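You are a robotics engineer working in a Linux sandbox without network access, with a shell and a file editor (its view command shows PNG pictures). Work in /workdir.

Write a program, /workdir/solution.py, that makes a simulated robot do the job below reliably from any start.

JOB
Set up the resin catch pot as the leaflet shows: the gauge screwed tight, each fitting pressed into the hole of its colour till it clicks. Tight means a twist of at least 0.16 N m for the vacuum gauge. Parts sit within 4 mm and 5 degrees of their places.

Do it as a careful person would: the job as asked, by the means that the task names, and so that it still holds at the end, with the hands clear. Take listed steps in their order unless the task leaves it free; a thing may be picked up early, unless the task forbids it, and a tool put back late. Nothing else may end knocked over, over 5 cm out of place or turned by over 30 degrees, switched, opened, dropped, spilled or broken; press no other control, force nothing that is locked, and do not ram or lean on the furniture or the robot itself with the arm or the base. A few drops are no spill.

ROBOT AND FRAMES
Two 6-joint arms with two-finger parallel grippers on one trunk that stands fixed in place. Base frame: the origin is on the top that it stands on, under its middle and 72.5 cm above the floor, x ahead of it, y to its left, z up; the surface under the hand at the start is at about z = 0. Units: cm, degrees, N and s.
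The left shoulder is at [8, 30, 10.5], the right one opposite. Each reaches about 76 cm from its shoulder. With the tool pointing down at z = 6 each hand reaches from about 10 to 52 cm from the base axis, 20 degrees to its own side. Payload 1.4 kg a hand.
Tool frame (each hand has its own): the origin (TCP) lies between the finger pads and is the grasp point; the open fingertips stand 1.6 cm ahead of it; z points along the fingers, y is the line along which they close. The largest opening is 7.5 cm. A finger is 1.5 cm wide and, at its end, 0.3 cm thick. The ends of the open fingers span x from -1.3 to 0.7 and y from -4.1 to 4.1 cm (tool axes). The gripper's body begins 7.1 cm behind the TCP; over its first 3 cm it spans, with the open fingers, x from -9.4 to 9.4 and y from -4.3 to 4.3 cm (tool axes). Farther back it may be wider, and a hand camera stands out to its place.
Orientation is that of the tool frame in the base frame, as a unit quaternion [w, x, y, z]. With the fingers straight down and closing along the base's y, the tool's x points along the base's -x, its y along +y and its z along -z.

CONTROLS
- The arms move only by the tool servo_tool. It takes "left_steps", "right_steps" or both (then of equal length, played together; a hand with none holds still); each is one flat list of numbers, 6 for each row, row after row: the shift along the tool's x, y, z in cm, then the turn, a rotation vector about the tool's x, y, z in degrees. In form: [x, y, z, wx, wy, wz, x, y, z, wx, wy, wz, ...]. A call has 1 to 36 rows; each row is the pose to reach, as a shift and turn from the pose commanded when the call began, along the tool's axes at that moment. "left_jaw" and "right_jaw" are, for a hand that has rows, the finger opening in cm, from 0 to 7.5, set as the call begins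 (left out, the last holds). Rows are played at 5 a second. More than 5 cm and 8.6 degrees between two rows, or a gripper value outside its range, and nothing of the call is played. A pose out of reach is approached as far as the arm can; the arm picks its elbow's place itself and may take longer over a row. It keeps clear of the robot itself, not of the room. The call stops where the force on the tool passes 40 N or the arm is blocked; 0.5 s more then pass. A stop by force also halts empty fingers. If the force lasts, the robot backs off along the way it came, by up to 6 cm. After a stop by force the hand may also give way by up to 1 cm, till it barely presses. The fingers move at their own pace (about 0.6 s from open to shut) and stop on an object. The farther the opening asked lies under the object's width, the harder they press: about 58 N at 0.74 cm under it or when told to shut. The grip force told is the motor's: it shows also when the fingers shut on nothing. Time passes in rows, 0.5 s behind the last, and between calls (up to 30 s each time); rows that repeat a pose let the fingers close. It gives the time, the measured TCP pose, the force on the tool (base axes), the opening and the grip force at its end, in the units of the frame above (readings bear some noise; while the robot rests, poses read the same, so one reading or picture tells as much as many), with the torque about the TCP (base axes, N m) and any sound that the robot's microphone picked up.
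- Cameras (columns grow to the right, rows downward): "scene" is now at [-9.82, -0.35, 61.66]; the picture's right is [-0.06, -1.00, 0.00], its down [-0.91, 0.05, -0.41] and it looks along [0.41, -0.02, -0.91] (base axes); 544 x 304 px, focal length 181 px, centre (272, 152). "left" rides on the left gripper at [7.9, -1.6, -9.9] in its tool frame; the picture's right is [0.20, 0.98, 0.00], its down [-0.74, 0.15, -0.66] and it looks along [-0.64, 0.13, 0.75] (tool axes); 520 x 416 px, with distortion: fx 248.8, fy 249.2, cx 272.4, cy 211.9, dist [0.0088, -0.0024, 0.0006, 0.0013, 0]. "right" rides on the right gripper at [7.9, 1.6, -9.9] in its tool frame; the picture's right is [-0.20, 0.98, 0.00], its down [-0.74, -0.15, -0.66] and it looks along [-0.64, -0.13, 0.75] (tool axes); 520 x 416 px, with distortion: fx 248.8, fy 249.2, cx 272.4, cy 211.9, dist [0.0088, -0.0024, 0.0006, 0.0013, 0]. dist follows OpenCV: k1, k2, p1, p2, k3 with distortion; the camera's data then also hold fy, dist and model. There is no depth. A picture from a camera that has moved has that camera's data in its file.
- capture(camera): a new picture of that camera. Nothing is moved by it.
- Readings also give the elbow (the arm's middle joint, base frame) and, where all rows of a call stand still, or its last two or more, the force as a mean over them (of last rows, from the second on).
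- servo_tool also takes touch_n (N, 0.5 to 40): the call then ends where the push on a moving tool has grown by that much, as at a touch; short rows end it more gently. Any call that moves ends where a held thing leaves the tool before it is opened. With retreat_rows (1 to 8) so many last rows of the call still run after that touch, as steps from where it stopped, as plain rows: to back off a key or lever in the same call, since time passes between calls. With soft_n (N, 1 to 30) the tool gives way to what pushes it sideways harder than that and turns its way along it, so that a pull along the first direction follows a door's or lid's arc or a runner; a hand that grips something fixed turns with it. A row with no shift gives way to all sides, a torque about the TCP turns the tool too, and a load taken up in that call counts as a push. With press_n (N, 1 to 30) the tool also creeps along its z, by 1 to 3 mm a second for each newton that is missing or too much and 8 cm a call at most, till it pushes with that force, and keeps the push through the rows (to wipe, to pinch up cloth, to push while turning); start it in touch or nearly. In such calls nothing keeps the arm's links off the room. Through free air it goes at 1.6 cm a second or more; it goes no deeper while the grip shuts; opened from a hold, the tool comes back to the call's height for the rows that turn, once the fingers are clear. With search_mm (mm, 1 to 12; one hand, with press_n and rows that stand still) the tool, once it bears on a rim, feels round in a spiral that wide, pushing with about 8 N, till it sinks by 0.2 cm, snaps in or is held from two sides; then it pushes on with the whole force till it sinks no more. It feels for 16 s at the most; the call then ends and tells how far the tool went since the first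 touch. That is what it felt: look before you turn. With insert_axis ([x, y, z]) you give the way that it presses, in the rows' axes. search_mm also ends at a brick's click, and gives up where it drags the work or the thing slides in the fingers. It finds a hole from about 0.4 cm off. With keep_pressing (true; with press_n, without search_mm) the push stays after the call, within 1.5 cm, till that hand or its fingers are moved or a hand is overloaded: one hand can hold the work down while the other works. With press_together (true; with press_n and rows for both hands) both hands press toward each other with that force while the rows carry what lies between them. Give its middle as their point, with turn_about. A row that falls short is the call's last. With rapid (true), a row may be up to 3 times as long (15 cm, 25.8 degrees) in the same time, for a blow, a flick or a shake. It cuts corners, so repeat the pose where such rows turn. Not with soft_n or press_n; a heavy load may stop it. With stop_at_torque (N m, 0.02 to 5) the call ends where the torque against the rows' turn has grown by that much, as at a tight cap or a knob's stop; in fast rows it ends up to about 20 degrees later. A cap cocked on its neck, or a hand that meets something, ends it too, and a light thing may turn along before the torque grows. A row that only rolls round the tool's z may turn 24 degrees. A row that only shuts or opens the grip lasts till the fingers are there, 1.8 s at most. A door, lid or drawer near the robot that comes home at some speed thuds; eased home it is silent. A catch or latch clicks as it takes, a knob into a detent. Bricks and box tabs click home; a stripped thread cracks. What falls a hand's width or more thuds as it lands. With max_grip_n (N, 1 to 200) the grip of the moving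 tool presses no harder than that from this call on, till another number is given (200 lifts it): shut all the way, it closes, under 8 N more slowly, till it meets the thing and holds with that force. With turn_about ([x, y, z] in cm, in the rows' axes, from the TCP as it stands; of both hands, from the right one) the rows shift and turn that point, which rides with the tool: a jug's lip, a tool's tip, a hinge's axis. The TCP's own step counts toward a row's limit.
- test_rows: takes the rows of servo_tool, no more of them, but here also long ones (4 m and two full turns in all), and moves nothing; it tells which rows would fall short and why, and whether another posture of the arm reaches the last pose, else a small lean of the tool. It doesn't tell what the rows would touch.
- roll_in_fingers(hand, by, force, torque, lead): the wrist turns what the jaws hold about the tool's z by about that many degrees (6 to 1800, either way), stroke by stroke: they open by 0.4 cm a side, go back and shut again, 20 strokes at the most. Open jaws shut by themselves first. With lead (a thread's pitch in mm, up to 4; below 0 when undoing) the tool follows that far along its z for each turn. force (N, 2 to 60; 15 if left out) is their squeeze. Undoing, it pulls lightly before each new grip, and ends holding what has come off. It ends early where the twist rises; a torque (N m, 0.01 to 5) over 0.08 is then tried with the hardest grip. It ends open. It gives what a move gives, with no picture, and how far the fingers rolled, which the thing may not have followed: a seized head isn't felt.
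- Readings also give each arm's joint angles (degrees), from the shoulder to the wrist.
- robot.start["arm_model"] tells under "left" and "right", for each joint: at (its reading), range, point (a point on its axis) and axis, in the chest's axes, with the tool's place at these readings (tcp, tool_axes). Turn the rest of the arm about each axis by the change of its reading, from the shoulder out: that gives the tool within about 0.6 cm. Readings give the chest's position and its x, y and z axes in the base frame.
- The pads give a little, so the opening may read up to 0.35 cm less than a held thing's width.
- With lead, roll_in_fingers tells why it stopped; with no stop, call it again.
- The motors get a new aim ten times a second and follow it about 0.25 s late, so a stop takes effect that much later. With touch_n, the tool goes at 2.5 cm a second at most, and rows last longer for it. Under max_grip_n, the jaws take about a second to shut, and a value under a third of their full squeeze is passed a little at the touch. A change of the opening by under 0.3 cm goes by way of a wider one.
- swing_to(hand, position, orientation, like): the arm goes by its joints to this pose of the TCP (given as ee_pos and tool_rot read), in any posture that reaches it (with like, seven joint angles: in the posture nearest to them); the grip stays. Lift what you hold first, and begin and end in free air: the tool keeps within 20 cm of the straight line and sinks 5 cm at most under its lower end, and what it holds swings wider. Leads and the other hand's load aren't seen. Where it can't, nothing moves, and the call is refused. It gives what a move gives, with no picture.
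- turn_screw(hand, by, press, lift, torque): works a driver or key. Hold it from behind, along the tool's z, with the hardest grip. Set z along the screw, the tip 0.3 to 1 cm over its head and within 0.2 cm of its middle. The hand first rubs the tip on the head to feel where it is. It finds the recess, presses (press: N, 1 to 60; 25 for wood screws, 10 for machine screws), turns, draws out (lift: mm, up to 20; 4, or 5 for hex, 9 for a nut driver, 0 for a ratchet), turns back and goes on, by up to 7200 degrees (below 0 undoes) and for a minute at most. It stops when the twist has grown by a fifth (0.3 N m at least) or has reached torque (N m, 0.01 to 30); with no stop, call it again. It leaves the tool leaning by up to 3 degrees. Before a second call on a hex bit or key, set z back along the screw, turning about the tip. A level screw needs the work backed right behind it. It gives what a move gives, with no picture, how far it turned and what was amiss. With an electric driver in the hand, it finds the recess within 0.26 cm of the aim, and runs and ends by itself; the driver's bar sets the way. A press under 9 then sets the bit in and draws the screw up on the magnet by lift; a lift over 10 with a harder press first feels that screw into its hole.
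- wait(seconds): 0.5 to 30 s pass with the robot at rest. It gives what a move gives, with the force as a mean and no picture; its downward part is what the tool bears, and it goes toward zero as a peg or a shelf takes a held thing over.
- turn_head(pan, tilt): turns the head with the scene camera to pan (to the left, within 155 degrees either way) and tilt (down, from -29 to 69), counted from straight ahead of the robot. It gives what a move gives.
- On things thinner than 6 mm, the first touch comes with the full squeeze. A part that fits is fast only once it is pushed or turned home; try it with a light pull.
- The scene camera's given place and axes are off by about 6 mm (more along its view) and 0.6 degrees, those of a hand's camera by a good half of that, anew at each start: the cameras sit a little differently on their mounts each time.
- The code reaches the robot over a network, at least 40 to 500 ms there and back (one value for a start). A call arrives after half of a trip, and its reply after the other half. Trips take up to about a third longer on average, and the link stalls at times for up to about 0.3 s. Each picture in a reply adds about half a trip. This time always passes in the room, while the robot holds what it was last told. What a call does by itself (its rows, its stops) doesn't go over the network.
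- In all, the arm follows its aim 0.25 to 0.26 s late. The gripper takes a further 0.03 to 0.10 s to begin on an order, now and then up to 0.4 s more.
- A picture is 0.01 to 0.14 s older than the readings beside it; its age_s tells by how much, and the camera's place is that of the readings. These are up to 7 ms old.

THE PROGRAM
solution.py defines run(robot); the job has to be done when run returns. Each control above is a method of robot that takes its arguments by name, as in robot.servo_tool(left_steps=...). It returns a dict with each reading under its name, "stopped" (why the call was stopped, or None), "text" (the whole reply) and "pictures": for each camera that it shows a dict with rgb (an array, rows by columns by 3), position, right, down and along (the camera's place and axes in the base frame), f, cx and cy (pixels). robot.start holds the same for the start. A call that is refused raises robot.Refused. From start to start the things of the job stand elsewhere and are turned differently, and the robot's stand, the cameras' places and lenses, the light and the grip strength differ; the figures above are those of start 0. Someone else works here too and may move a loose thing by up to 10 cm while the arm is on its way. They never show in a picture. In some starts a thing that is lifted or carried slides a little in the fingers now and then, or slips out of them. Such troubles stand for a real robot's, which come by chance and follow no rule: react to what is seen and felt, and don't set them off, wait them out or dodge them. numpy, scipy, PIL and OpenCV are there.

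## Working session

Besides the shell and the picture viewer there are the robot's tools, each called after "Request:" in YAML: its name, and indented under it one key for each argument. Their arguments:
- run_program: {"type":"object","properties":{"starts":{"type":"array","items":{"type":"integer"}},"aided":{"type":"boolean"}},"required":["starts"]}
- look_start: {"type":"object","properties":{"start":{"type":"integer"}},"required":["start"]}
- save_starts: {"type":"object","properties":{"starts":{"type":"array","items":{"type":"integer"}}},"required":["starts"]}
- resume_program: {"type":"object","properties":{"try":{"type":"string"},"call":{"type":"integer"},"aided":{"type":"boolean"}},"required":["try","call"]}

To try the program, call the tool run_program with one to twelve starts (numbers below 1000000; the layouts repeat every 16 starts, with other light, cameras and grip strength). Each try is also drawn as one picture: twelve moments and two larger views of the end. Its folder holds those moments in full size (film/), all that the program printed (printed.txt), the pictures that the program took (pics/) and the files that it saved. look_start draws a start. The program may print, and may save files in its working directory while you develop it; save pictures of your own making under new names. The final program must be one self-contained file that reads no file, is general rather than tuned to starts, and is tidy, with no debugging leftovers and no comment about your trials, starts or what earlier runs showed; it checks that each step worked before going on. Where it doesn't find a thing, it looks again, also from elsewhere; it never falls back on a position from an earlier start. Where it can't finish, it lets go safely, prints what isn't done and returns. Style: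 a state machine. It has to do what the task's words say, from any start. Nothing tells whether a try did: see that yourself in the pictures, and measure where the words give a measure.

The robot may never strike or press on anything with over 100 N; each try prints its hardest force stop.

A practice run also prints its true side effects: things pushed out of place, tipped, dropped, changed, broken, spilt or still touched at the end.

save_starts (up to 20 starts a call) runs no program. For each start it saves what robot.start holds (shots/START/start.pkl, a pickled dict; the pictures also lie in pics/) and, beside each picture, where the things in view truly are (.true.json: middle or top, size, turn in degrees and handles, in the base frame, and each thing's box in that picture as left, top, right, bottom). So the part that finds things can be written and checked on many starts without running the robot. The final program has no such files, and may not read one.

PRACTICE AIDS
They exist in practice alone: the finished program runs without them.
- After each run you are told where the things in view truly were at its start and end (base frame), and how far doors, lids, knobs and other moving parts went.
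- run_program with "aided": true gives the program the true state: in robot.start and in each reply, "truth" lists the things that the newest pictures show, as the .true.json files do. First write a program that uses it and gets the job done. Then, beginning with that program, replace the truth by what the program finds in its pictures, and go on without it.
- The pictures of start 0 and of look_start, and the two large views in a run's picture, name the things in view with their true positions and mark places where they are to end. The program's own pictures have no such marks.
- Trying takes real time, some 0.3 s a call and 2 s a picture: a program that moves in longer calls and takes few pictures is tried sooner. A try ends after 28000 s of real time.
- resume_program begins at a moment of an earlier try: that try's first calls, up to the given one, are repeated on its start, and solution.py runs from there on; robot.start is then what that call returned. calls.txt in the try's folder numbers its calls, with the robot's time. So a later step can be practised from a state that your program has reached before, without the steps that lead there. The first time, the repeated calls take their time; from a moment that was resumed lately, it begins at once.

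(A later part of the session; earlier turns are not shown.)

Request:
run_program:
  starts: [160,161,162,163,164,165,166,167]

```text
start 160: the program ran to its end; ended at 1025 s after 449 calls; force stops 0; side effects: none; picture: runs/028_start160/film.png
truly, at the start (base frame, cm): catch pot middle [25.8, 16.4, 4.3], turned -88.0 degrees; liner cup middle [40.8, 11.1, 3.3], turned -144.0 degrees; rim seal middle [19.7, -2.7, 0.7], turned 24.0 degrees; pot lid middle [40.5, -2.1, 1.7], turned -88.0 degrees; vacuum gauge middle [34.7, -28.4, 2.4], turned -71.0 degrees; hose tail middle [47.7, -17.2, 2.3], turned -96.0 degrees; hose tail middle [13.3, -20.9, 2.3], turned -79.0 degrees; bleed valve middle [55.1, -21.6, 1.8], turned 9.0 degrees; fittings block middle [31.8, -17.5, 0.9], turned -90.0 degrees; balsa core block middle [31.8, -44.5, 1.0], turned -93.0 degrees; leaflet middle [59.5, 13.0, 13.3], turned -90.0 degrees; foam core block middle [20.8, -54.0, 1.0], turned -95.0 degrees; plywood hard point middle [9.8, -44.5, 1.0], turned -94.0 degrees; cover nut middle [22.8, 60.0, 1.2], turned -90.0 degrees; light cover middle [36.8, 66.0, 1.0], turned -90.0 degrees; plywood hard point middle [9.8, -54.0, 1.0], turned -86.0 degrees
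truly, at the end (base frame, cm): catch pot middle [25.8, 16.4, 4.3], turned -88.0 degrees; liner cup middle [25.7, 16.5, 4.2], turned -127.0 degrees; rim seal middle [25.9, 16.4, 8.3], turned 70.0 degrees; pot lid middle [25.9, 16.6, 10.0], turned -88.0 degrees; vacuum gauge middle [25.9, 16.6, 13.0], turned 5.0 degrees; hose tail middle [25.0, 21.3, 11.2], turned -78.0 degrees; hose tail middle [25.3, 11.8, 11.2], turned 43.0 degrees; bleed valve middle [30.8, 16.7, 10.7], turned 163.0 degrees; foam core block middle [20.8, -54.0, 1.0], turned -95.0 degrees; foam core block middle [20.8, -44.5, 1.0], turned -85.0 degrees; balsa core block middle [31.8, -54.0, 1.0], turned -87.0 degrees; balsa core block middle [31.8, -44.5, 1.0], turned -93.0 degrees; plywood hard point middle [9.8, -54.0, 1.0], turned -86.0 degrees; plywood hard point middle [9.8, -44.5, 1.0], turned -94.0 degrees; light cover middle [36.8, 66.0, 1.0], turned -90.0 degrees; fittings block middle [31.8, -17.5, 0.9], turned -90.0 degrees

start 161: the program ran to its end; ended at 907 s after 445 calls; force stops 0; side effects: none; picture: runs/028_start161/film.png
truly, at the start (base frame, cm): catch pot middle [39.8, 15.9, 4.3], turned -175.0 degrees; liner cup middle [15.7, 12.5, 3.3], turned -42.0 degrees; rim seal middle [16.1, -7.1, 0.7], turned 133.0 degrees; pot lid middle [45.4, -1.5, 1.7], turned -90.0 degrees; vacuum gauge middle [51.2, -30.9, 2.4], turned -155.0 degrees; hose tail middle [50.4, -14.6, 2.3], turned 155.0 degrees; hose tail middle [55.7, -22.4, 2.3], turned -44.0 degrees; bleed valve middle [17.5, -24.5, 1.8], turned -166.0 degrees; fittings block middle [36.8, -22.5, 0.9], turned -90.0 degrees; balsa core block middle [36.8, -49.5, 1.0], turned -93.0 degrees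; foam core block middle [25.8, -49.5, 1.0], turned -85.0 degrees; cover nut middle [27.8, 55.0, 1.2], turned -90.0 degrees; leaflet middle [64.5, 8.0, 13.3], turned -90.0 degrees; balsa core block middle [36.8, -59.0, 1.0], turned -87.0 degrees; light cover middle [41.8, 61.0, 1.0], turned -90.0 degrees; plywood hard point middle [14.8, -49.5, 1.0], turned -94.0 degrees
truly, at the end (base frame, cm): catch pot middle [39.8, 15.8, 4.3], turned -175.0 degrees; liner cup middle [39.8, 15.7, 4.2], turned -52.0 degrees; rim seal middle [39.8, 15.7, 8.3], turned -178.0 degrees; pot lid middle [39.9, 15.7, 10.0], turned -174.0 degrees; vacuum gauge middle [39.9, 15.7, 13.0], turned -75.0 degrees; hose tail middle [44.5, 17.1, 11.2], turned -170.0 degrees; hose tail middle [35.1, 16.0, 11.2], turned 66.0 degrees; bleed valve middle [40.4, 10.9, 10.7], turned -100.0 degrees; foam core block middle [25.8, -49.5, 1.0], turned -85.0 degrees; cover nut middle [27.8, 55.0, 1.2], turned -90.0 degrees; plywood hard point middle [14.8, -49.5, 1.0], turned -94.0 degrees; foam core block middle [25.8, -59.0, 1.0], turned -95.0 degrees; balsa core block middle [36.8, -49.5, 1.0], turned -93.0 degrees; plywood hard point middle [14.8, -59.0, 1.0], turned -86.0 degrees; balsa core block middle [36.8, -59.0, 1.0], turned -87.0 degrees; light cover middle [41.8, 61.0, 1.0], turned -90.0 degrees

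start 162: the program ran to its end; ended at 858 s after 404 calls; force stops 0; side effects: none; picture: runs/028_start162/film.png
truly, at the start (base frame, cm): catch pot middle [18.5, 12.8, 4.3], turned -28.0 degrees; liner cup middle [35.6, 20.0, 3.3], turned 106.0 degrees; rim seal middle [17.5, -10.5, 0.7], turned 155.0 degrees; pot lid middle [46.3, -18.0, 1.7], turned -90.0 degrees; vacuum gauge middle [24.0, -26.2, 2.4], turned 74.0 degrees; hose tail middle [30.6, -41.5, 1.0], turned 178.0 degrees; hose tail middle [51.6, -34.0, 2.3], turned -172.0 degrees; bleed valve middle [46.1, -3.8, 1.8], turned -178.0 degrees; fittings block middle [35.9, -33.8, 0.9], turned -91.0 degrees; cover nut middle [27.8, 45.0, 1.2], turned -90.0 degrees; light cover middle [41.8, 51.0, 1.0], turned -90.0 degrees; cover nut middle [27.8, 57.0, 1.2], turned -90.0 degrees; balsa core block middle [36.8, -59.5, 1.0], turned -93.0 degrees; foam core block middle [25.8, -59.5, 1.0], turned -85.0 degrees; leaflet middle [64.5, -2.0, 13.3], turned -90.0 degrees; plywood hard point middle [14.8, -59.5, 1.0], turned -94.0 degrees
truly, at the end (base frame, cm): catch pot middle [18.5, 12.8, 4.3], turned -28.0 degrees; liner cup middle [18.4, 12.8, 4.2], turned 90.0 degrees; rim seal middle [18.6, 12.8, 8.3], turned 141.0 degrees; pot lid middle [18.6, 12.6, 10.0], turned -30.0 degrees; vacuum gauge middle [18.6, 12.6, 13.0], turned 178.0 degrees; hose tail middle [14.0, 14.3, 11.2], turned -63.0 degrees; hose tail middle [22.2, 9.6, 11.2], turned -24.0 degrees; bleed valve middle [21.0, 16.8, 10.7], turned 122.0 degrees; cover nut middle [27.8, 45.0, 1.2], turned -90.0 degrees; cover nut middle [29.8, 51.0, 1.2], turned -90.0 degrees; foam core block middle [25.8, -59.5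, 1.0], turned -85.0 degrees; plywood hard point middle [14.8, -59.5, 1.0], turned -94.0 degrees; balsa core block middle [36.8, -59.5, 1.0], turned -93.0 degrees; fittings block middle [35.9, -33.8, 0.9], turned -91.0 degrees; light cover middle [41.8, 51.0, 1.0], turned -90.0 degrees; foam core block middle [25.8, -69.0, 1.0], turned -95.0 degrees

start 163: the program ran to its end; ended at 747 s after 369 calls; force stops 0; side effects: none; picture: runs/028_start163/film.png
truly, at the start (base frame, cm): catch pot middle [37.6, 19.3, 4.3], turned -1.0 degrees; liner cup middle [13.0, 15.6, 3.3], turned 43.0 degrees; rim seal middle [29.2, -5.2, 0.7], turned -93.0 degrees; pot lid middle [46.3, -3.0, 1.7], turned -90.0 degrees; vacuum gauge middle [62.2, -20.3, 2.4], turned 71.0 degrees; hose tail middle [49.7, 12.6, 2.3], turned -38.0 degrees; hose tail middle [9.9, 5.0, 2.3], turned -3.0 degrees; bleed valve middle [36.9, -31.5, 1.8], turned -3.0 degrees; fittings block middle [36.8, -17.5, 0.9], turned -90.0 degrees; balsa core block middle [36.8, -44.5, 1.0], turned -93.0 degrees; foam core block middle [25.8, -44.5, 1.0], turned -85.0 degrees; balsa core block middle [36.8, -54.0, 1.0], turned -87.0 degrees; leaflet middle [65.3, 11.7, 13.3], turned -90.0 degrees; foam core block middle [25.8, -54.0, 1.0], turned -95.0 degrees; plywood hard point middle [14.8, -44.5, 1.0], turned -94.0 degrees; cover nut middle [27.8, 60.0, 1.2], turned -90.0 degrees
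truly, at the end (base frame, cm): catch pot middle [37.6, 19.3, 4.3], turned -1.0 degrees; liner cup middle [37.5, 19.4, 4.2], turned 55.0 degrees; rim seal middle [37.7, 19.3, 8.3], turned -51.0 degrees; pot lid middle [37.7, 19.2, 10.0], turned -3.0 degrees; vacuum gauge middle [37.7, 19.2, 13.0], turned 156.0 degrees; hose tail middle [33.0, 18.6, 11.2], turned -40.0 degrees; hose tail middle [42.4, 18.1, 11.2], turned 38.0 degrees; bleed valve middle [38.0, 23.9, 10.7], turned 23.0 degrees; foam core block middle [25.8, -44.5, 1.0], turned -85.0 degrees; foam core block middle [25.8, -54.0, 1.0], turned -95.0 degrees; cover nut middle [27.8, 60.0, 1.2], turned -90.0 degrees; plywood hard point middle [14.8, -44.5, 1.0], turned -94.0 degrees; plywood hard point middle [14.8, -54.0, 1.0], turned -86.0 degrees; balsa core block middle [36.8, -44.5, 1.0], turned -93.0 degrees; balsa core block middle [36.8, -54.0, 1.0], turned -87.0 degrees; light cover middle [41.8, 66.0, 1.0], turned -90.0 degrees

start 164: the program ran to its end; ended at 890 s after 425 calls; force stops 0; side effects: none; picture: runs/028_start164/film.png
truly, at the start (base frame, cm): catch pot middle [37.3, 15.1, 4.3], turned -173.0 degrees; liner cup middle [22.2, 6.0, 3.3], turned -111.0 degrees; rim seal middle [24.1, -8.4, 0.7], turned -15.0 degrees; pot lid middle [44.5, -7.6, 1.7], turned -86.0 degrees; vacuum gauge middle [49.1, -23.4, 2.4], turned -72.0 degrees; hose tail middle [30.4, -33.1, 2.3], turned 75.0 degrees; hose tail middle [14.1, -23.0, 2.3], turned 5.0 degrees; bleed valve middle [18.4, -28.6, 1.8], turned 41.0 degrees; fittings block middle [36.3, -22.9, 0.9], turned -92.0 degrees; balsa core block middle [36.8, -49.5, 1.0], turned -93.0 degrees; foam core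 block middle [25.8, -49.5, 1.0], turned -85.0 degrees; leaflet middle [64.4, 11.5, 13.3], turned -91.0 degrees; cover nut middle [27.8, 55.0, 1.2], turned -90.0 degrees; balsa core block middle [36.8, -59.0, 1.0], turned -87.0 degrees; light cover middle [41.8, 61.0, 1.0], turned -90.0 degrees; plywood hard point middle [14.8, -49.5, 1.0], turned -94.0 degrees
truly, at the end (base frame, cm): catch pot middle [32.2, 16.8, 4.3], turned -171.0 degrees; liner cup middle [32.1, 16.8, 4.2], turned -54.0 degrees; rim seal middle [32.2, 16.8, 8.3], turned 39.0 degrees; pot lid middle [32.1, 16.6, 10.0], turned -172.0 degrees; vacuum gauge middle [32.1, 16.6, 13.0], turned 26.0 degrees; hose tail middle [36.6, 18.1, 11.2], turned -156.0 degrees; hose tail middle [27.3, 16.7, 11.2], turned 131.0 degrees; bleed valve middle [32.8, 11.8, 10.7], turned 110.0 degrees; foam core block middle [25.8, -49.5, 1.0], turned -85.0 degrees; cover nut middle [27.8, 55.0, 1.2], turned -90.0 degrees; foam core block middle [25.8, -59.0, 1.0], turned -95.0 degrees; cover nut middle [29.8, 61.0, 1.2], turned -90.0 degrees; balsa core block middle [36.8, -49.5, 1.0], turned -93.0 degrees; plywood hard point middle [14.8, -59.0, 1.0], turned -86.0 degrees; balsa core block middle [36.8, -59.0, 1.0], turned -87.0 degrees; light cover middle [41.8, 61.0, 1.0], turned -90.0 degrees

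start 165: the program ran to its end; ended at 877 s after 438 calls; force stops 0; side effects: none; picture: runs/028_start165/film.png
truly, at the start (base frame, cm): catch pot middle [41.8, 7.5, 4.3], turned 87.0 degrees; liner cup middle [27.2, 3.6, 3.3], turned -79.0 degrees; rim seal middle [20.6, -10.0, 0.7], turned 88.0 degrees; pot lid middle [44.4, -12.2, 1.7], turned -95.0 degrees; vacuum gauge middle [58.1, -29.3, 2.4], turned 155.0 degrees; hose tail middle [50.8, -26.3, 2.3], turned 59.0 degrees; hose tail middle [25.9, 12.1, 2.3], turned -116.0 degrees; bleed valve middle [29.9, -34.2, 1.8], turned -113.0 degrees; fittings block middle [36.8, -27.5, 0.9], turned -90.0 degrees; balsa core block middle [36.8, -54.5, 1.0], turned -93.0 degrees; light cover middle [41.8, 56.0, 1.0], turned -90.0 degrees; foam core block middle [25.8, -54.5, 1.0], turned -85.0 degrees; leaflet middle [64.6, 7.1, 13.3], turned -90.0 degrees; cover nut middle [27.8, 62.0, 1.2], turned -90.0 degrees; balsa core block middle [36.8, -64.0, 1.0], turned -87.0 degrees; plywood hard point middle [14.8, -54.5, 1.0], turned -94.0 degrees
truly, at the end (base frame, cm): catch pot middle [41.8, 7.5, 4.3], turned 87.0 degrees; liner cup middle [41.9, 7.4, 4.2], turned -54.0 degrees; rim seal middle [41.8, 7.5, 8.3], turned 128.0 degrees; pot lid middle [41.9, 7.5, 10.0], turned 86.0 degrees; vacuum gauge middle [41.9, 7.5, 13.0], turned -180.0 degrees; hose tail middle [42.4, 2.7, 11.2], turned 129.0 degrees; hose tail middle [43.0, 12.2, 11.2], turned -106.0 degrees; bleed valve middle [37.1, 7.9, 10.7], turned -149.0 degrees; foam core block middle [25.8, -54.5, 1.0], turned -85.0 degrees; cover nut middle [27.8, 50.0, 1.2], turned -90.0 degrees; cover nut middle [29.8, 56.0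, 1.2], turned -90.0 degrees; balsa core block middle [36.8, -54.5, 1.0], turned -93.0 degrees; foam core block middle [25.8, -64.0, 1.0], turned -95.0 degrees; plywood hard point middle [14.8, -64.0, 1.0], turned -86.0 degrees; balsa core block middle [36.8, -64.0, 1.0], turned -87.0 degrees; light cover middle [41.8, 56.0, 1.0], turned -90.0 degrees

start 166: the program ran to its end; ended at 1206 s after 517 calls; force stops 0; side effects: none; picture: runs/028_start166/film.png
truly, at the start (base frame, cm): catch pot middle [32.8, 17.0, 4.3], turned -90.0 degrees; liner cup middle [28.0, 31.6, 3.3], turned -40.0 degrees; rim seal middle [15.7, 1.7, 0.7], turned -95.0 degrees; pot lid middle [41.2, -0.1, 1.7], turned -91.0 degrees; vacuum gauge middle [48.4, -23.2, 2.4], turned -65.0 degrees; hose tail middle [22.7, -10.4, 2.3], turned -35.0 degrees; hose tail middle [28.4, -8.3, 2.3], turned 33.0 degrees; bleed valve middle [47.0, -14.8, 1.8], turned -97.0 degrees; fittings block middle [31.8, -17.5, 0.9], turned -90.0 degrees; balsa core block middle [31.8, -44.5, 1.0], turned -93.0 degrees; leaflet middle [59.6, 14.5, 13.3], turned -90.0 degrees; foam core block middle [20.8, -54.0, 1.0], turned -95.0 degrees; plywood hard point middle [9.8, -44.5, 1.0], turned -94.0 degrees; cover nut middle [22.8, 60.0, 1.2], turned -90.0 degrees; light cover middle [36.8, 66.0, 1.0], turned -90.0 degrees; plywood hard point middle [9.8, -54.0, 1.0], turned -86.0 degrees
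truly, at the end (base frame, cm): catch pot middle [32.8, 17.0, 4.3], turned -90.0 degrees; liner cup middle [32.7, 17.0, 4.2], turned -101.0 degrees; rim seal middle [32.7, 16.9, 8.3], turned -51.0 degrees; pot lid middle [32.6, 16.9, 10.0], turned -90.0 degrees; vacuum gauge middle [32.6, 16.9, 13.0], turned 93.0 degrees; hose tail middle [31.8, 21.6, 11.2], turned -35.0 degrees; hose tail middle [31.8, 12.2, 11.2], turned 31.0 degrees; bleed valve middle [37.4, 16.9, 10.7], turned 37.0 degrees; foam core block middle [20.8, -54.0, 1.0], turned -95.0 degrees; foam core block middle [20.8, -44.5, 1.0], turned -85.0 degrees; balsa core block middle [31.8, -54.0, 1.0], turned -87.0 degrees; balsa core block middle [31.8, -44.5, 1.0], turned -93.0 degrees; plywood hard point middle [9.8, -54.0, 1.0], turned -86.0 degrees; plywood hard point middle [9.8, -44.5, 1.0], turned -94.0 degrees; light cover middle [36.8, 66.0, 1.0], turned -90.0 degrees; fittings block middle [31.8, -17.5, 0.9], turned -90.0 degrees

start 167: the program ran to its end; ended at 791 s after 354 calls; force stops 0; side effects: none; picture: runs/028_start167/film.png
truly, at the start (base frame, cm): catch pot middle [37.5, 15.8, 4.3], turned -110.0 degrees; liner cup middle [33.1, 34.0, 3.3], turned 36.0 degrees; rim seal middle [20.5, -3.7, 0.7], turned -82.0 degrees; pot lid middle [41.3, -3.0, 1.7], turned -90.0 degrees; vacuum gauge middle [25.9, -28.1, 2.4], turned 79.0 degrees; hose tail middle [18.4, 9.4, 2.3], turned -50.0 degrees; hose tail middle [46.7, -16.6, 2.3], turned -52.0 degrees; bleed valve middle [7.9, -12.2, 1.8], turned -91.0 degrees; fittings block middle [31.8, -17.5, 0.9], turned -90.0 degrees; balsa core block middle [31.8, -44.5, 1.0], turned -93.0 degrees;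 leaflet middle [59.5, 13.0, 13.3], turned -90.0 degrees; foam core block middle [20.8, -54.0, 1.0], turned -95.0 degrees; plywood hard point middle [9.8, -44.5, 1.0], turned -94.0 degrees; cover nut middle [22.8, 60.0, 1.2], turned -90.0 degrees; light cover middle [36.8, 66.0, 1.0], turned -90.0 degrees; plywood hard point middle [9.8, -54.0, 1.0], turned -86.0 degrees
truly, at the end (base frame, cm): catch pot middle [37.5, 15.8, 4.3], turned -110.0 degrees; liner cup middle [37.6, 15.7, 4.2], turned 1.0 degrees; rim seal middle [37.5, 15.7, 8.3], turned -28.0 degrees; pot lid middle [37.3, 15.6, 10.0], turned -112.0 degrees; vacuum gauge middle [37.3, 15.6, 13.0], turned 146.0 degrees; hose tail middle [38.3, 20.3, 11.2], turned -41.0 degrees; hose tail middle [34.7, 11.5, 11.2], turned -17.0 degrees; bleed valve middle [41.7, 13.8, 10.7], turned 52.0 degrees; foam core block middle [20.8, -54.0, 1.0], turned -95.0 degrees; foam core block middle [20.8, -44.5, 1.0], turned -85.0 degrees; balsa core block middle [31.8, -54.0, 1.0], turned -87.0 degrees; balsa core block middle [31.8, -44.5, 1.0], turned -93.0 degrees; light cover middle [36.8, 66.0, 1.0], turned -90.0 degrees; fittings block middle [31.8, -17.5, 0.9], turned -90.0 degrees; leaflet middle [51.7, -79.0, 13.3], turned -90.0 degrees
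```

```bash
cd /workdir; for d in runs/028_*; do echo "$d: $(cat $d/printed.txt | head -3)"; done; ls runs/028_start160; head -5 runs/028_start160/calls.txt; grep -c snap runs/028_*/calls.txt
```

```text
runs/028_start160: 
runs/028_start161: 
runs/028_start162: 
runs/028_start163: 
runs/028_start164: 
runs/028_start165: 
runs/028_start166: 
runs/028_start167: 
calls.txt
film
film.png
pics
printed.txt
solution.py
1 1.3 s turn_head
2 4.7 s servo_tool
3 5.7 s swing_to
4 9.2 s servo_tool
5 10.3 s swing_to
runs/028_start160/calls.txt:0
runs/028_start161/calls.txt:0
runs/028_start162/calls.txt:0
runs/028_start163/calls.txt:0
runs/028_start164/calls.txt:0
runs/028_start165/calls.txt:0
runs/028_start166/calls.txt:0
runs/028_start167/calls.txt:0
```

View /workdir/runs/028_start166/film.png

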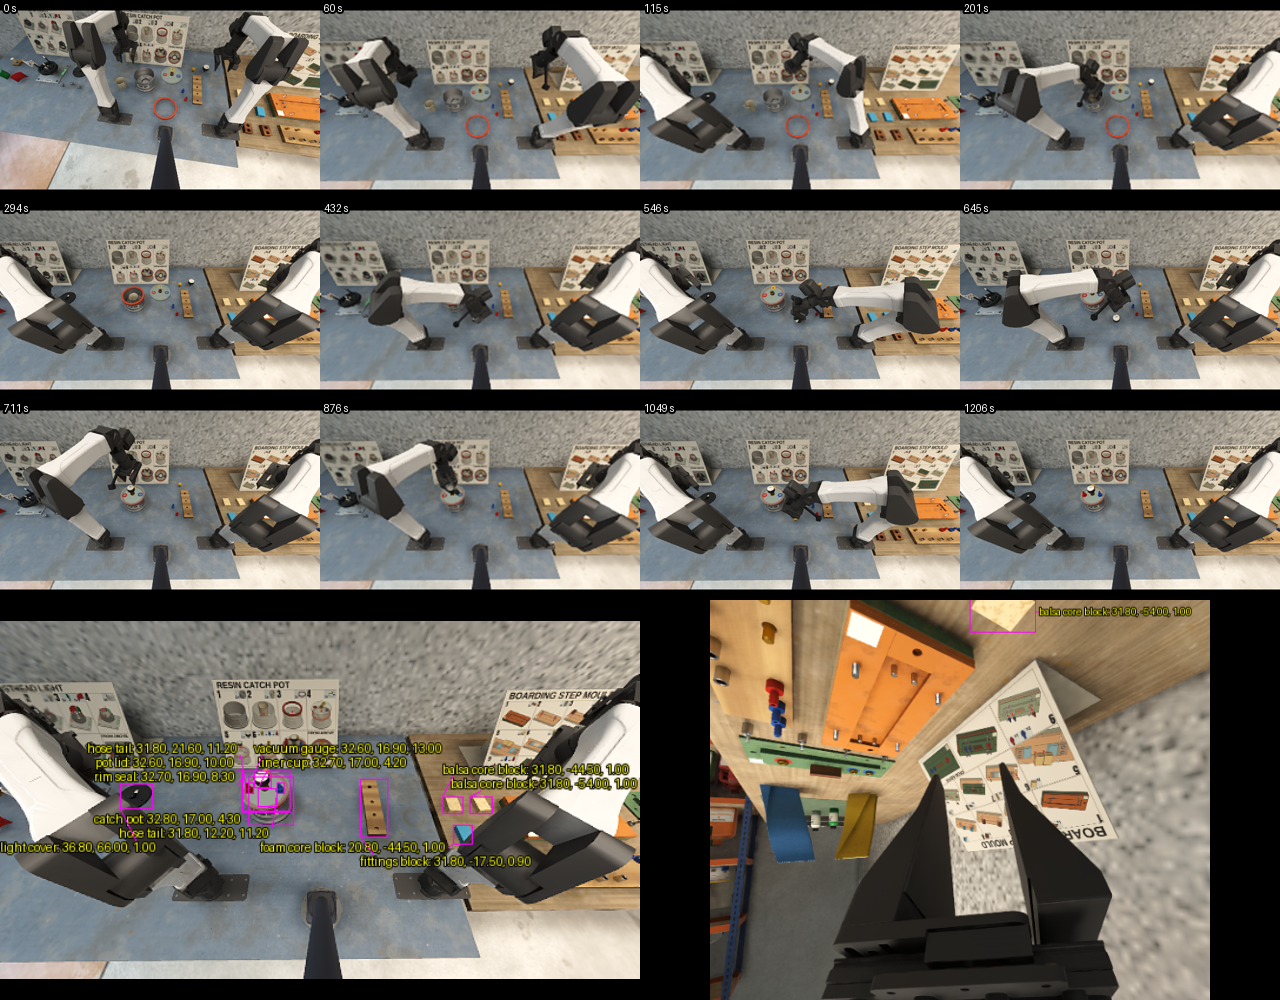

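Request:
run_program:
  starts: [168,169,170,171,172,173,174,175]

```text
start 168: the program ran to its end; ended at 783 s after 384 calls; force stops 0; side effects: none; picture: runs/029_start168/film.png
truly, at the start (base frame, cm): catch pot middle [26.0, 16.3, 4.3], turned 96.0 degrees; liner cup middle [28.8, 29.3, 3.3], turned 174.0 degrees; rim seal middle [24.8, -8.0, 0.7], turned -90.0 degrees; pot lid middle [41.0, -5.6, 1.7], turned -91.0 degrees; vacuum gauge middle [37.8, -21.3, 2.4], turned 101.0 degrees; hose tail middle [50.1, -30.5, 2.3], turned 166.0 degrees; hose tail middle [9.1, 9.5, 2.3], turned -91.0 degrees; bleed valve middle [55.1, -25.7, 1.8], turned 126.0 degrees; fittings block middle [24.9, -24.0, 0.9], turned -89.0 degrees; balsa core block middle [31.8, -49.5, 1.0], turned -93.0 degrees; leaflet middle [59.5, 8.0, 13.3], turned -90.0 degrees; foam core block middle [20.8, -49.5, 1.0], turned -85.0 degrees; cover nut middle [22.8, 55.0, 1.2], turned -90.0 degrees; balsa core block middle [31.8, -59.0, 1.0], turned -87.0 degrees; light cover middle [36.8, 61.0, 1.0], turned -90.0 degrees; cover nut middle [24.8, 61.0, 1.2], turned -90.0 degrees
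truly, at the end (base frame, cm): catch pot middle [26.0, 16.3, 4.3], turned 95.0 degrees; liner cup middle [25.9, 16.4, 4.2], turned 105.0 degrees; rim seal middle [26.0, 16.2, 8.3], turned -56.0 degrees; pot lid middle [26.0, 16.3, 10.0], turned 96.0 degrees; vacuum gauge middle [26.0, 16.3, 13.0], turned 151.0 degrees; hose tail middle [27.4, 11.7, 11.2], turned -98.0 degrees; hose tail middle [26.3, 21.1, 11.2], turned -71.0 degrees; bleed valve middle [21.3, 15.8, 10.7], turned 131.0 degrees; foam core block middle [20.8, -49.5, 1.0], turned -85.0 degrees; balsa core block middle [31.8, -49.5, 1.0], turned -93.0 degrees; foam core block middle [20.8, -59.0, 1.0], turned -95.0 degrees; balsa core block middle [31.8, -59.0, 1.0], turned -87.0 degrees; light cover middle [36.8, 61.0, 1.0], turned -90.0 degrees; fittings block middle [24.9, -24.0, 0.9], turned -89.0 degrees

start 169: the program ran to its end; ended at 744 s after 363 calls; force stops 0; side effects: none; picture: runs/029_start169/film.png
truly, at the start (base frame, cm): catch pot middle [32.8, 17.3, 4.3], turned -127.0 degrees; liner cup middle [24.1, 34.8, 3.3], turned -157.0 degrees; rim seal middle [22.3, -3.5, 0.7], turned -95.0 degrees; pot lid middle [41.3, -3.0, 1.7], turned -90.0 degrees; vacuum gauge middle [50.8, -13.7, 1.7], turned -31.0 degrees; hose tail middle [9.5, -11.4, 2.3], turned -19.0 degrees; hose tail middle [38.3, -29.4, 2.3], turned -135.0 degrees; bleed valve middle [16.4, 11.2, 1.8], turned 124.0 degrees; fittings block middle [34.6, -18.5, 0.9], turned -93.0 degrees; balsa core block middle [31.8, -44.5, 1.0], turned -93.0 degrees; leaflet middle [59.8, 15.0, 13.3], turned -91.0 degrees; foam core block middle [20.8, -54.0, 1.0], turned -95.0 degrees; plywood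 hard point middle [9.8, -44.5, 1.0], turned -94.0 degrees; cover nut middle [22.8, 60.0, 1.2], turned -90.0 degrees; light cover middle [36.8, 66.0, 1.0], turned -90.0 degrees; plywood hard point middle [9.8, -54.0, 1.0], turned -86.0 degrees
truly, at the end (base frame, cm): catch pot middle [32.8, 17.3, 4.3], turned -127.0 degrees; liner cup middle [32.6, 17.2, 4.2], turned 119.0 degrees; rim seal middle [32.7, 17.2, 8.3], turned -59.0 degrees; pot lid middle [32.7, 17.3, 10.0], turned -128.0 degrees; vacuum gauge middle [32.7, 17.3, 13.0], turned -90.0 degrees; hose tail middle [35.0, 21.5, 11.2], turned 66.0 degrees; hose tail middle [29.2, 14.1, 11.2], turned -83.0 degrees; bleed valve middle [36.5, 14.3, 10.7], turned -124.0 degrees; foam core block middle [20.8, -44.5, 1.0], turned -85.0 degrees; balsa core block middle [31.8, -54.0, 1.0], turned -87.0 degrees; balsa core block middle [31.8, -44.5, 1.0], turned -93.0 degrees; light cover middle [36.8, 66.0, 1.0], turned -90.0 degrees; fittings block middle [34.6, -18.5, 0.9], turned -93.0 degrees; leaflet middle [51.7, -79.0, 13.3], turned -90.0 degrees

start 170: the program ran to its end; ended at 908 s after 425 calls; force stops 0; side effects: none; picture: runs/029_start170/film.png
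truly, at the start (base frame, cm): catch pot middle [30.7, 13.2, 4.3], turned -125.0 degrees; liner cup middle [47.0, 19.5, 3.3], turned -14.0 degrees; rim seal middle [28.0, -6.8, 0.7], turned -90.0 degrees; pot lid middle [46.3, -8.0, 1.7], turned -90.0 degrees; vacuum gauge middle [61.3, -22.6, 2.4], turned 84.0 degrees; hose tail middle [25.8, -30.3, 2.3], turned -42.0 degrees; hose tail middle [13.9, -7.6, 2.3], turned -142.0 degrees; bleed valve middle [25.2, -20.2, 1.8], turned 23.0 degrees; fittings block middle [41.7, -27.4, 0.9], turned -68.0 degrees; balsa core block middle [36.8, -49.5, 1.0], turned -93.0 degrees; cover nut middle [27.8, 55.0, 1.2], turned -90.0 degrees; leaflet middle [64.5, 8.0, 13.3], turned -90.0 degrees; balsa core block middle [36.8, -59.0, 1.0], turned -87.0 degrees; light cover middle [41.8, 61.0, 1.0], turned -90.0 degrees; plywood hard point middle [14.8, -49.5, 1.0], turned -94.0 degrees; cover nut middle [29.8, 61.0, 1.2], turned -90.0 degrees
truly, at the end (base frame, cm): catch pot middle [30.6, 13.2, 4.3], turned -125.0 degrees; liner cup middle [30.7, 13.3, 4.2], turned -33.0 degrees; rim seal middle [30.7, 13.1, 8.3], turned -65.0 degrees; pot lid middle [30.6, 13.1, 10.0], turned -126.0 degrees; vacuum gauge middle [30.6, 13.1, 13.0], turned -13.0 degrees; hose tail middle [32.7, 17.4, 11.2], turned -1.0 degrees; hose tail middle [27.1, 9.8, 11.2], turned -137.0 degrees; bleed valve middle [34.4, 10.2, 10.7], turned 64.0 degrees; cover nut middle [27.8, 55.0, 1.2], turned -90.0 degrees; foam core block middle [25.8, -49.5, 1.0], turned -85.0 degrees; foam core block middle [25.8, -59.0, 1.0], turned -95.0 degrees; cover nut middle [29.8, 61.0, 1.2], turned -90.0 degrees; plywood hard point middle [14.8, -59.0, 1.0],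 turned -86.0 degrees; balsa core block middle [36.8, -49.5, 1.0], turned -93.0 degrees; balsa core block middle [36.8, -59.0, 1.0], turned -87.0 degrees; light cover middle [41.8, 61.0, 1.0], turned -90.0 degrees

start 171: the program ran to its end; ended at 883 s after 414 calls; force stops 0; side effects: none; picture: runs/029_start171/film.png
truly, at the start (base frame, cm): catch pot middle [30.3, 19.0, 4.3], turned -108.0 degrees; liner cup middle [8.0, 13.4, 3.3], turned -143.0 degrees; rim seal middle [17.5, -6.6, 0.7], turned 12.0 degrees; pot lid middle [36.3, -8.0, 1.7], turned -90.0 degrees; vacuum gauge middle [54.1, -20.6, 2.4], turned 46.0 degrees; hose tail middle [18.2, -32.5, 2.3], turned 19.0 degrees; hose tail middle [18.1, 11.7, 2.3], turned -92.0 degrees; bleed valve middle [45.0, -23.9, 1.8], turned 125.0 degrees; fittings block middle [26.8, -22.5, 0.9], turned -90.0 degrees; leaflet middle [55.1, 8.1, 13.3], turned -90.0 degrees; balsa core block middle [26.8, -49.5, 1.0], turned -93.0 degrees; foam core block middle [15.8, -49.5, 1.0], turned -85.0 degrees; balsa core block middle [26.8, -59.0, 1.0], turned -87.0 degrees; light cover middle [31.8, 61.0, 1.0], turned -90.0 degrees; cover nut middle [17.8, 55.0, 1.2], turned -90.0 degrees; cover nut middle [19.8, 61.0, 1.2], turned -90.0 degrees
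truly, at the end (base frame, cm): catch pot middle [30.3, 19.0, 4.3], turned -109.0 degrees; liner cup middle [30.4, 18.9, 4.2], turned -120.0 degrees; rim seal middle [30.4, 18.9, 8.3], turned 70.0 degrees; pot lid middle [30.4, 18.8, 10.0], turned -107.0 degrees; vacuum gauge middle [30.4, 18.8, 13.0], turned 74.0 degrees; hose tail middle [30.9, 23.6, 11.2], turned 3.0 degrees; hose tail middle [28.2, 14.6, 11.2], turned -65.0 degrees; bleed valve middle [35.0, 17.4, 10.7], turned -148.0 degrees; balsa core block middle [26.8, -49.5, 1.0], turned -93.0 degrees; balsa core block middle [26.8, -59.0, 1.0], turned -87.0 degrees; foam core block middle [15.8, -59.0, 1.0], turned -95.0 degrees; light cover middle [31.8, 61.0, 1.0], turned -90.0 degrees; cover nut middle [17.8, 67.0, 1.2], turned -90.0 degrees; plywood hard point middle [4.8, -49.5, 1.0], turned -94.0 degrees; plywood hard point middle [4.8, -59.0, 1.0], turned -86.0 degrees; fittings block middle [26.8, -22.5, 0.9], turned -90.0 degrees

start 172: the program ran to its end; ended at 930 s after 449 calls; force stops 0; side effects: none; picture: runs/029_start172/film.png
truly, at the start (base frame, cm): catch pot middle [38.1, 24.3, 4.3], turned 93.0 degrees; liner cup middle [21.0, 18.0, 3.3], turned -70.0 degrees; rim seal middle [22.6, -2.8, 0.7], turned -98.0 degrees; pot lid middle [46.3, -8.0, 1.7], turned -90.0 degrees; vacuum gauge middle [29.2, -31.6, 2.4], turned 152.0 degrees; hose tail middle [54.4, -29.3, 2.3], turned -91.0 degrees; hose tail middle [39.0, 7.4, 2.3], turned 2.0 degrees; bleed valve middle [35.2, -13.5, 1.8], turned 81.0 degrees; fittings block middle [36.8, -22.5, 0.9], turned -90.0 degrees; balsa core block middle [36.8, -49.5, 1.0], turned -93.0 degrees; foam core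 block middle [25.8, -49.5, 1.0], turned -85.0 degrees; balsa core block middle [36.8, -59.0, 1.0], turned -87.0 degrees; leaflet middle [64.5, 8.0, 13.3], turned -90.0 degrees; light cover middle [41.8, 61.0, 1.0], turned -90.0 degrees; plywood hard point middle [14.8, -49.5, 1.0], turned -94.0 degrees; foam core block middle [25.8, -59.0, 1.0], turned -95.0 degrees
truly, at the end (base frame, cm): catch pot middle [38.1, 24.2, 4.3], turned 93.0 degrees; liner cup middle [38.2, 24.2, 4.2], turned -83.0 degrees; rim seal middle [38.2, 24.2, 8.3], turned -50.0 degrees; pot lid middle [38.1, 24.3, 10.0], turned 93.0 degrees; vacuum gauge middle [38.1, 24.3, 13.0], turned -56.0 degrees; hose tail middle [39.2, 19.6, 11.2], turned -14.0 degrees; hose tail middle [38.7, 29.0, 11.2], turned 19.0 degrees; bleed valve middle [33.4, 24.0, 10.7], turned 87.0 degrees; foam core block middle [25.8, -49.5, 1.0], turned -85.0 degrees; cover nut middle [27.8, 55.0, 1.2], turned -90.0 degrees; foam core block middle [25.8, -59.0, 1.0], turned -95.0 degrees; cover nut middle [29.8, 61.0, 1.2], turned -90.0 degrees; balsa core block middle [36.8, -49.5, 1.0], turned -93.0 degrees; plywood hard point middle [14.8, -59.0, 1.0], turned -86.0 degrees; balsa core block middle [36.8, -59.0, 1.0], turned -87.0 degrees; light cover middle [41.8, 61.0, 1.0], turned -90.0 degrees

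start 173: the program ran to its end; ended at 956 s after 476 calls; force stops 0; side effects: none; picture: runs/029_start173/film.png
truly, at the start (base frame, cm): catch pot middle [36.8, 22.6, 4.3], turned 18.0 degrees; liner cup middle [18.2, 14.1, 3.3], turned -119.0 degrees; rim seal middle [18.6, -8.5, 0.7], turned -104.0 degrees; pot lid middle [38.6, -1.4, 1.7], turned -87.0 degrees; vacuum gauge middle [56.1, -13.5, 1.6], turned 26.0 degrees; hose tail middle [43.2, -31.2, 2.3], turned 140.0 degrees; hose tail middle [32.0, -22.1, 2.3], turned -159.0 degrees; bleed valve middle [37.6, -26.2, 1.8], turned -136.0 degrees; fittings block middle [42.7, -14.7, 0.9], turned -88.0 degrees; balsa core block middle [31.8, -44.5, 1.0], turned -93.0 degrees; leaflet middle [58.7, 12.9, 13.3], turned -91.0 degrees; foam core block middle [20.8, -54.0, 1.0], turned -95.0 degrees; plywood hard point middle [9.8, -44.5, 1.0], turned -94.0 degrees; cover nut middle [22.8, 60.0, 1.2], turned -90.0 degrees; light cover middle [36.8, 66.0, 1.0], turned -90.0 degrees; plywood hard point middle [9.8, -54.0, 1.0], turned -86.0 degrees
truly, at the end (base frame, cm): catch pot middle [39.1, 27.9, 4.3], turned 19.0 degrees; liner cup middle [39.1, 27.7, 4.2], turned -116.0 degrees; rim seal middle [39.1, 27.9, 8.3], turned -26.0 degrees; pot lid middle [39.0, 28.1, 10.0], turned 19.0 degrees; vacuum gauge middle [39.0, 28.1, 13.0], turned -10.0 degrees; hose tail middle [34.8, 25.7, 11.2], turned -68.0 degrees; hose tail middle [43.7, 28.8, 11.2], turned -171.0 degrees; bleed valve middle [37.4, 32.6, 10.7], turned -72.0 degrees; foam core block middle [20.8, -54.0, 1.0], turned -95.0 degrees; foam core block middle [20.8, -44.5, 1.0], turned -85.0 degrees; cover nut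 middle [22.8, 60.0, 1.2], turned -90.0 degrees; balsa core block middle [31.8, -54.0, 1.0], turned -87.0 degrees; balsa core block middle [31.8, -44.5, 1.0], turned -93.0 degrees; cover nut middle [24.8, 66.0, 1.2], turned -90.0 degrees; cover nut middle [22.8, 72.0, 1.2], turned -90.0 degrees; light cover middle [36.8, 66.0, 1.0], turned -90.0 degrees

start 174: the program ran to its end; ended at 878 s after 438 calls; force stops 0; side effects: none; picture: runs/029_start174/film.png
truly, at the start (base frame, cm): catch pot middle [28.0, 13.6, 4.3], turned -7.0 degrees; liner cup middle [45.3, 30.2, 3.3], turned -136.0 degrees; rim seal middle [23.4, -6.0, 0.7], turned -14.0 degrees; pot lid middle [44.0, -5.2, 1.7], turned -96.0 degrees; vacuum gauge middle [26.6, -26.6, 2.4], turned 75.0 degrees; hose tail middle [38.1, -35.5, 1.0], turned 166.0 degrees; hose tail middle [25.4, -18.3, 2.3], turned 172.0 degrees; bleed valve middle [42.8, -19.0, 1.8], turned -92.0 degrees; fittings block middle [39.3, -27.7, 0.9], turned -102.0 degrees; balsa core block middle [36.8, -49.5, 1.0], turned -93.0 degrees; foam core block middle [25.8, -49.5, 1.0], turned -85.0 degrees; cover nut middle [27.8, 55.0, 1.2], turned -90.0 degrees; balsa core block middle [36.8, -59.0, 1.0], turned -87.0 degrees; leaflet middle [64.4, 6.2, 13.3], turned -90.0 degrees; light cover middle [41.8, 61.0, 1.0], turned -90.0 degrees; plywood hard point middle [14.8, -49.5, 1.0], turned -94.0 degrees
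truly, at the end (base frame, cm): catch pot middle [28.1, 13.6, 4.3], turned -7.0 degrees; liner cup middle [28.0, 13.6, 4.2], turned -172.0 degrees; rim seal middle [28.2, 13.6, 8.3], turned 13.0 degrees; pot lid middle [28.3, 13.7, 10.0], turned -7.0 degrees; vacuum gauge middle [28.3, 13.7, 13.0], turned 173.0 degrees; hose tail middle [23.5, 13.4, 11.2], turned 115.0 degrees; hose tail middle [32.9, 12.2, 11.2], turned 136.0 degrees; bleed valve middle [29.0, 18.4, 10.7], turned -112.0 degrees; cover nut middle [27.8, 55.0, 1.2], turned -90.0 degrees; foam core block middle [25.8, -49.5, 1.0], turned -85.0 degrees; foam core block middle [25.8, -59.0, 1.0], turned -95.0 degrees; plywood hard point middle [14.8, -59.0, 1.0], turned -86.0 degrees; balsa core block middle [36.8, -49.5, 1.0], turned -93.0 degrees; balsa core block middle [36.8, -59.0, 1.0], turned -87.0 degrees; light cover middle [41.8, 61.0, 1.0], turned -90.0 degrees; fittings block middle [39.3, -27.7, 0.9], turned -102.0 degrees

start 175: the program ran to its end; ended at 854 s after 410 calls; force stops 0; side effects: none; picture: runs/029_start175/film.png
truly, at the start (base frame, cm): catch pot middle [26.8, 26.6, 4.3], turned -30.0 degrees; liner cup middle [26.5, 10.7, 3.3], turned -99.0 degrees; rim seal middle [29.8, -18.0, 0.7], turned -90.0 degrees; pot lid middle [46.2, -19.6, 1.7], turned -90.0 degrees; vacuum gauge middle [23.3, -36.1, 2.4], turned -165.0 degrees; hose tail middle [58.6, -38.7, 2.3], turned -93.0 degrees; hose tail middle [23.8, -6.7, 2.3], turned -95.0 degrees; bleed valve middle [39.8, -45.9, 1.8], turned 20.0 degrees; fittings block middle [35.2, -33.1, 0.9], turned -90.0 degrees; cover nut middle [27.8, 45.0, 1.2], turned -90.0 degrees; light cover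 middle [41.8, 51.0, 1.0], turned -90.0 degrees; cover nut middle [27.8, 57.0, 1.2], turned -90.0 degrees; foam core block middle [25.8, -59.5, 1.0], turned -85.0 degrees; leaflet middle [64.5, -2.0, 13.3], turned -90.0 degrees; plywood hard point middle [14.8, -59.5, 1.0], turned -94.0 degrees; balsa core block middle [36.8, -69.0, 1.0], turned -87.0 degrees
truly, at the end (base frame, cm): catch pot middle [26.8, 26.6, 4.3], turned -30.0 degrees; liner cup middle [26.7, 26.6, 4.2], turned -23.0 degrees; rim seal middle [26.9, 26.6, 8.3], turned 29.0 degrees; pot lid middle [27.1, 26.5, 10.0], turned -30.0 degrees; vacuum gauge middle [27.1, 26.5, 13.0], turned -138.0 degrees; hose tail middle [22.6, 28.2, 11.2], turned 26.0 degrees; hose tail middle [30.7, 23.4, 11.2], turned -52.0 degrees; bleed valve middle [29.5, 30.6, 10.7], turned -85.0 degrees; cover nut middle [27.8, 45.0, 1.2], turned -90.0 degrees; cover nut middle [29.8, 51.0, 1.2], turned -90.0 degrees; cover nut middle [27.8, 57.0, 1.2], turned -90.0 degrees; foam core block middle [25.8, -59.5, 1.0], turned -85.0 degrees; plywood hard point middle [14.8, -59.5, 1.0], turned -94.0 degrees; balsa core block middle [36.8, -59.5, 1.0], turned -93.0 degrees; light cover middle [41.8, 51.0, 1.0], turned -90.0 degrees; foam core block middle [25.8, -69.0, 1.0], turned -95.0 degrees
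```

```bash
cd /workdir; for d in runs/029_*; do echo "$d: [$(cat $d/printed.txt | head -3)]"; done; ls runs/029_start173/pics | grep png | tail -12; cat dev/mont.py; cat dev/pv.py; ls runs/029_start173/film
```

```text
runs/029_start168: []
runs/029_start169: []
runs/029_start170: []
runs/029_start171: []
runs/029_start172: []
runs/029_start173: []
runs/029_start174: []
runs/029_start175: []
476_right.png
479_right.png
483_right.png
486_right.png
493_right.png
494_scene.png
497_left.png
500_left.png
504_left.png
506_left.png
508_left.png
517_left.png
import sys,cv2,numpy as np
# mont.py out cols scale rot files...
def mont(ims,cols,scale=1,labels=None):
    H=max(i.shape[0] for i in ims); W=max(i.shape[1] for i in ims)
    o=[]
    for k,i in enumerate(ims):
        c=np.zeros((H,W,3),np.uint8); c[:i.shape[0],:i.shape[1]]=i
        if scale!=1: c=cv2.resize(c,None,fx=scale,fy=scale,interpolation=cv2.INTER_CUBIC if scale>1 else cv2.INTER_AREA)
        if labels: cv2.putText(c,str(labels[k]),(3,13),0,0.45,(0,0,0),3); cv2.putText(c,str(labels[k]),(3,13),0,0.45,(0,255,255),1)
        o.append(c)
    while len(o)%cols: o.append(o[0]*0)
    return np.vstack([np.hstack(o[k:k+cols]) for k in range(0,len(o),cols)])
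if __name__=='__main__':
    out,cols,scale,rot=sys.argv[1],int(sys.argv[2]),float(sys.argv[3]),int(sys.argv[4])
    fs=sys.argv[5:]; ims=[cv2.imread(f) for f in fs]
    if rot: ims=[i[::-1,::-1] for i in ims]
    cv2.imwrite(out,mont(ims,cols,scale,[f.split('/')[-1][:-4] for f in fs]))
# pv.py cols scale RUN:i,j RUN:k ... raw pictures
from ut import *
ims=[];L=[]
for a in sys.argv[3:]:
    r,idx=a.split(':'); rec=pickle.load(open('/workdir/runs/'+r+'/rec.pkl','rb'))[1]
    for i in map(int,idx.split(',')):
        (c,p),=rec[i-1][2]['pictures'].items(); im=np.array(p['rgb'])[...,::-1]
        ims.append(cv2.resize(im if c=='scene' else im[::-1,::-1].copy(),(520,416))); L.append(f'{r[4:]}:{i}')
out(ims,int(sys.argv[1]),float(sys.argv[2]),L)
00_0s.png
01_45s.png
02_107s.png
03_154s.png
04_222s.png
05_303s.png
06_419s.png
07_561s.png
08_693s.png
09_773s.png
10_864s.png
11_956s.png
```

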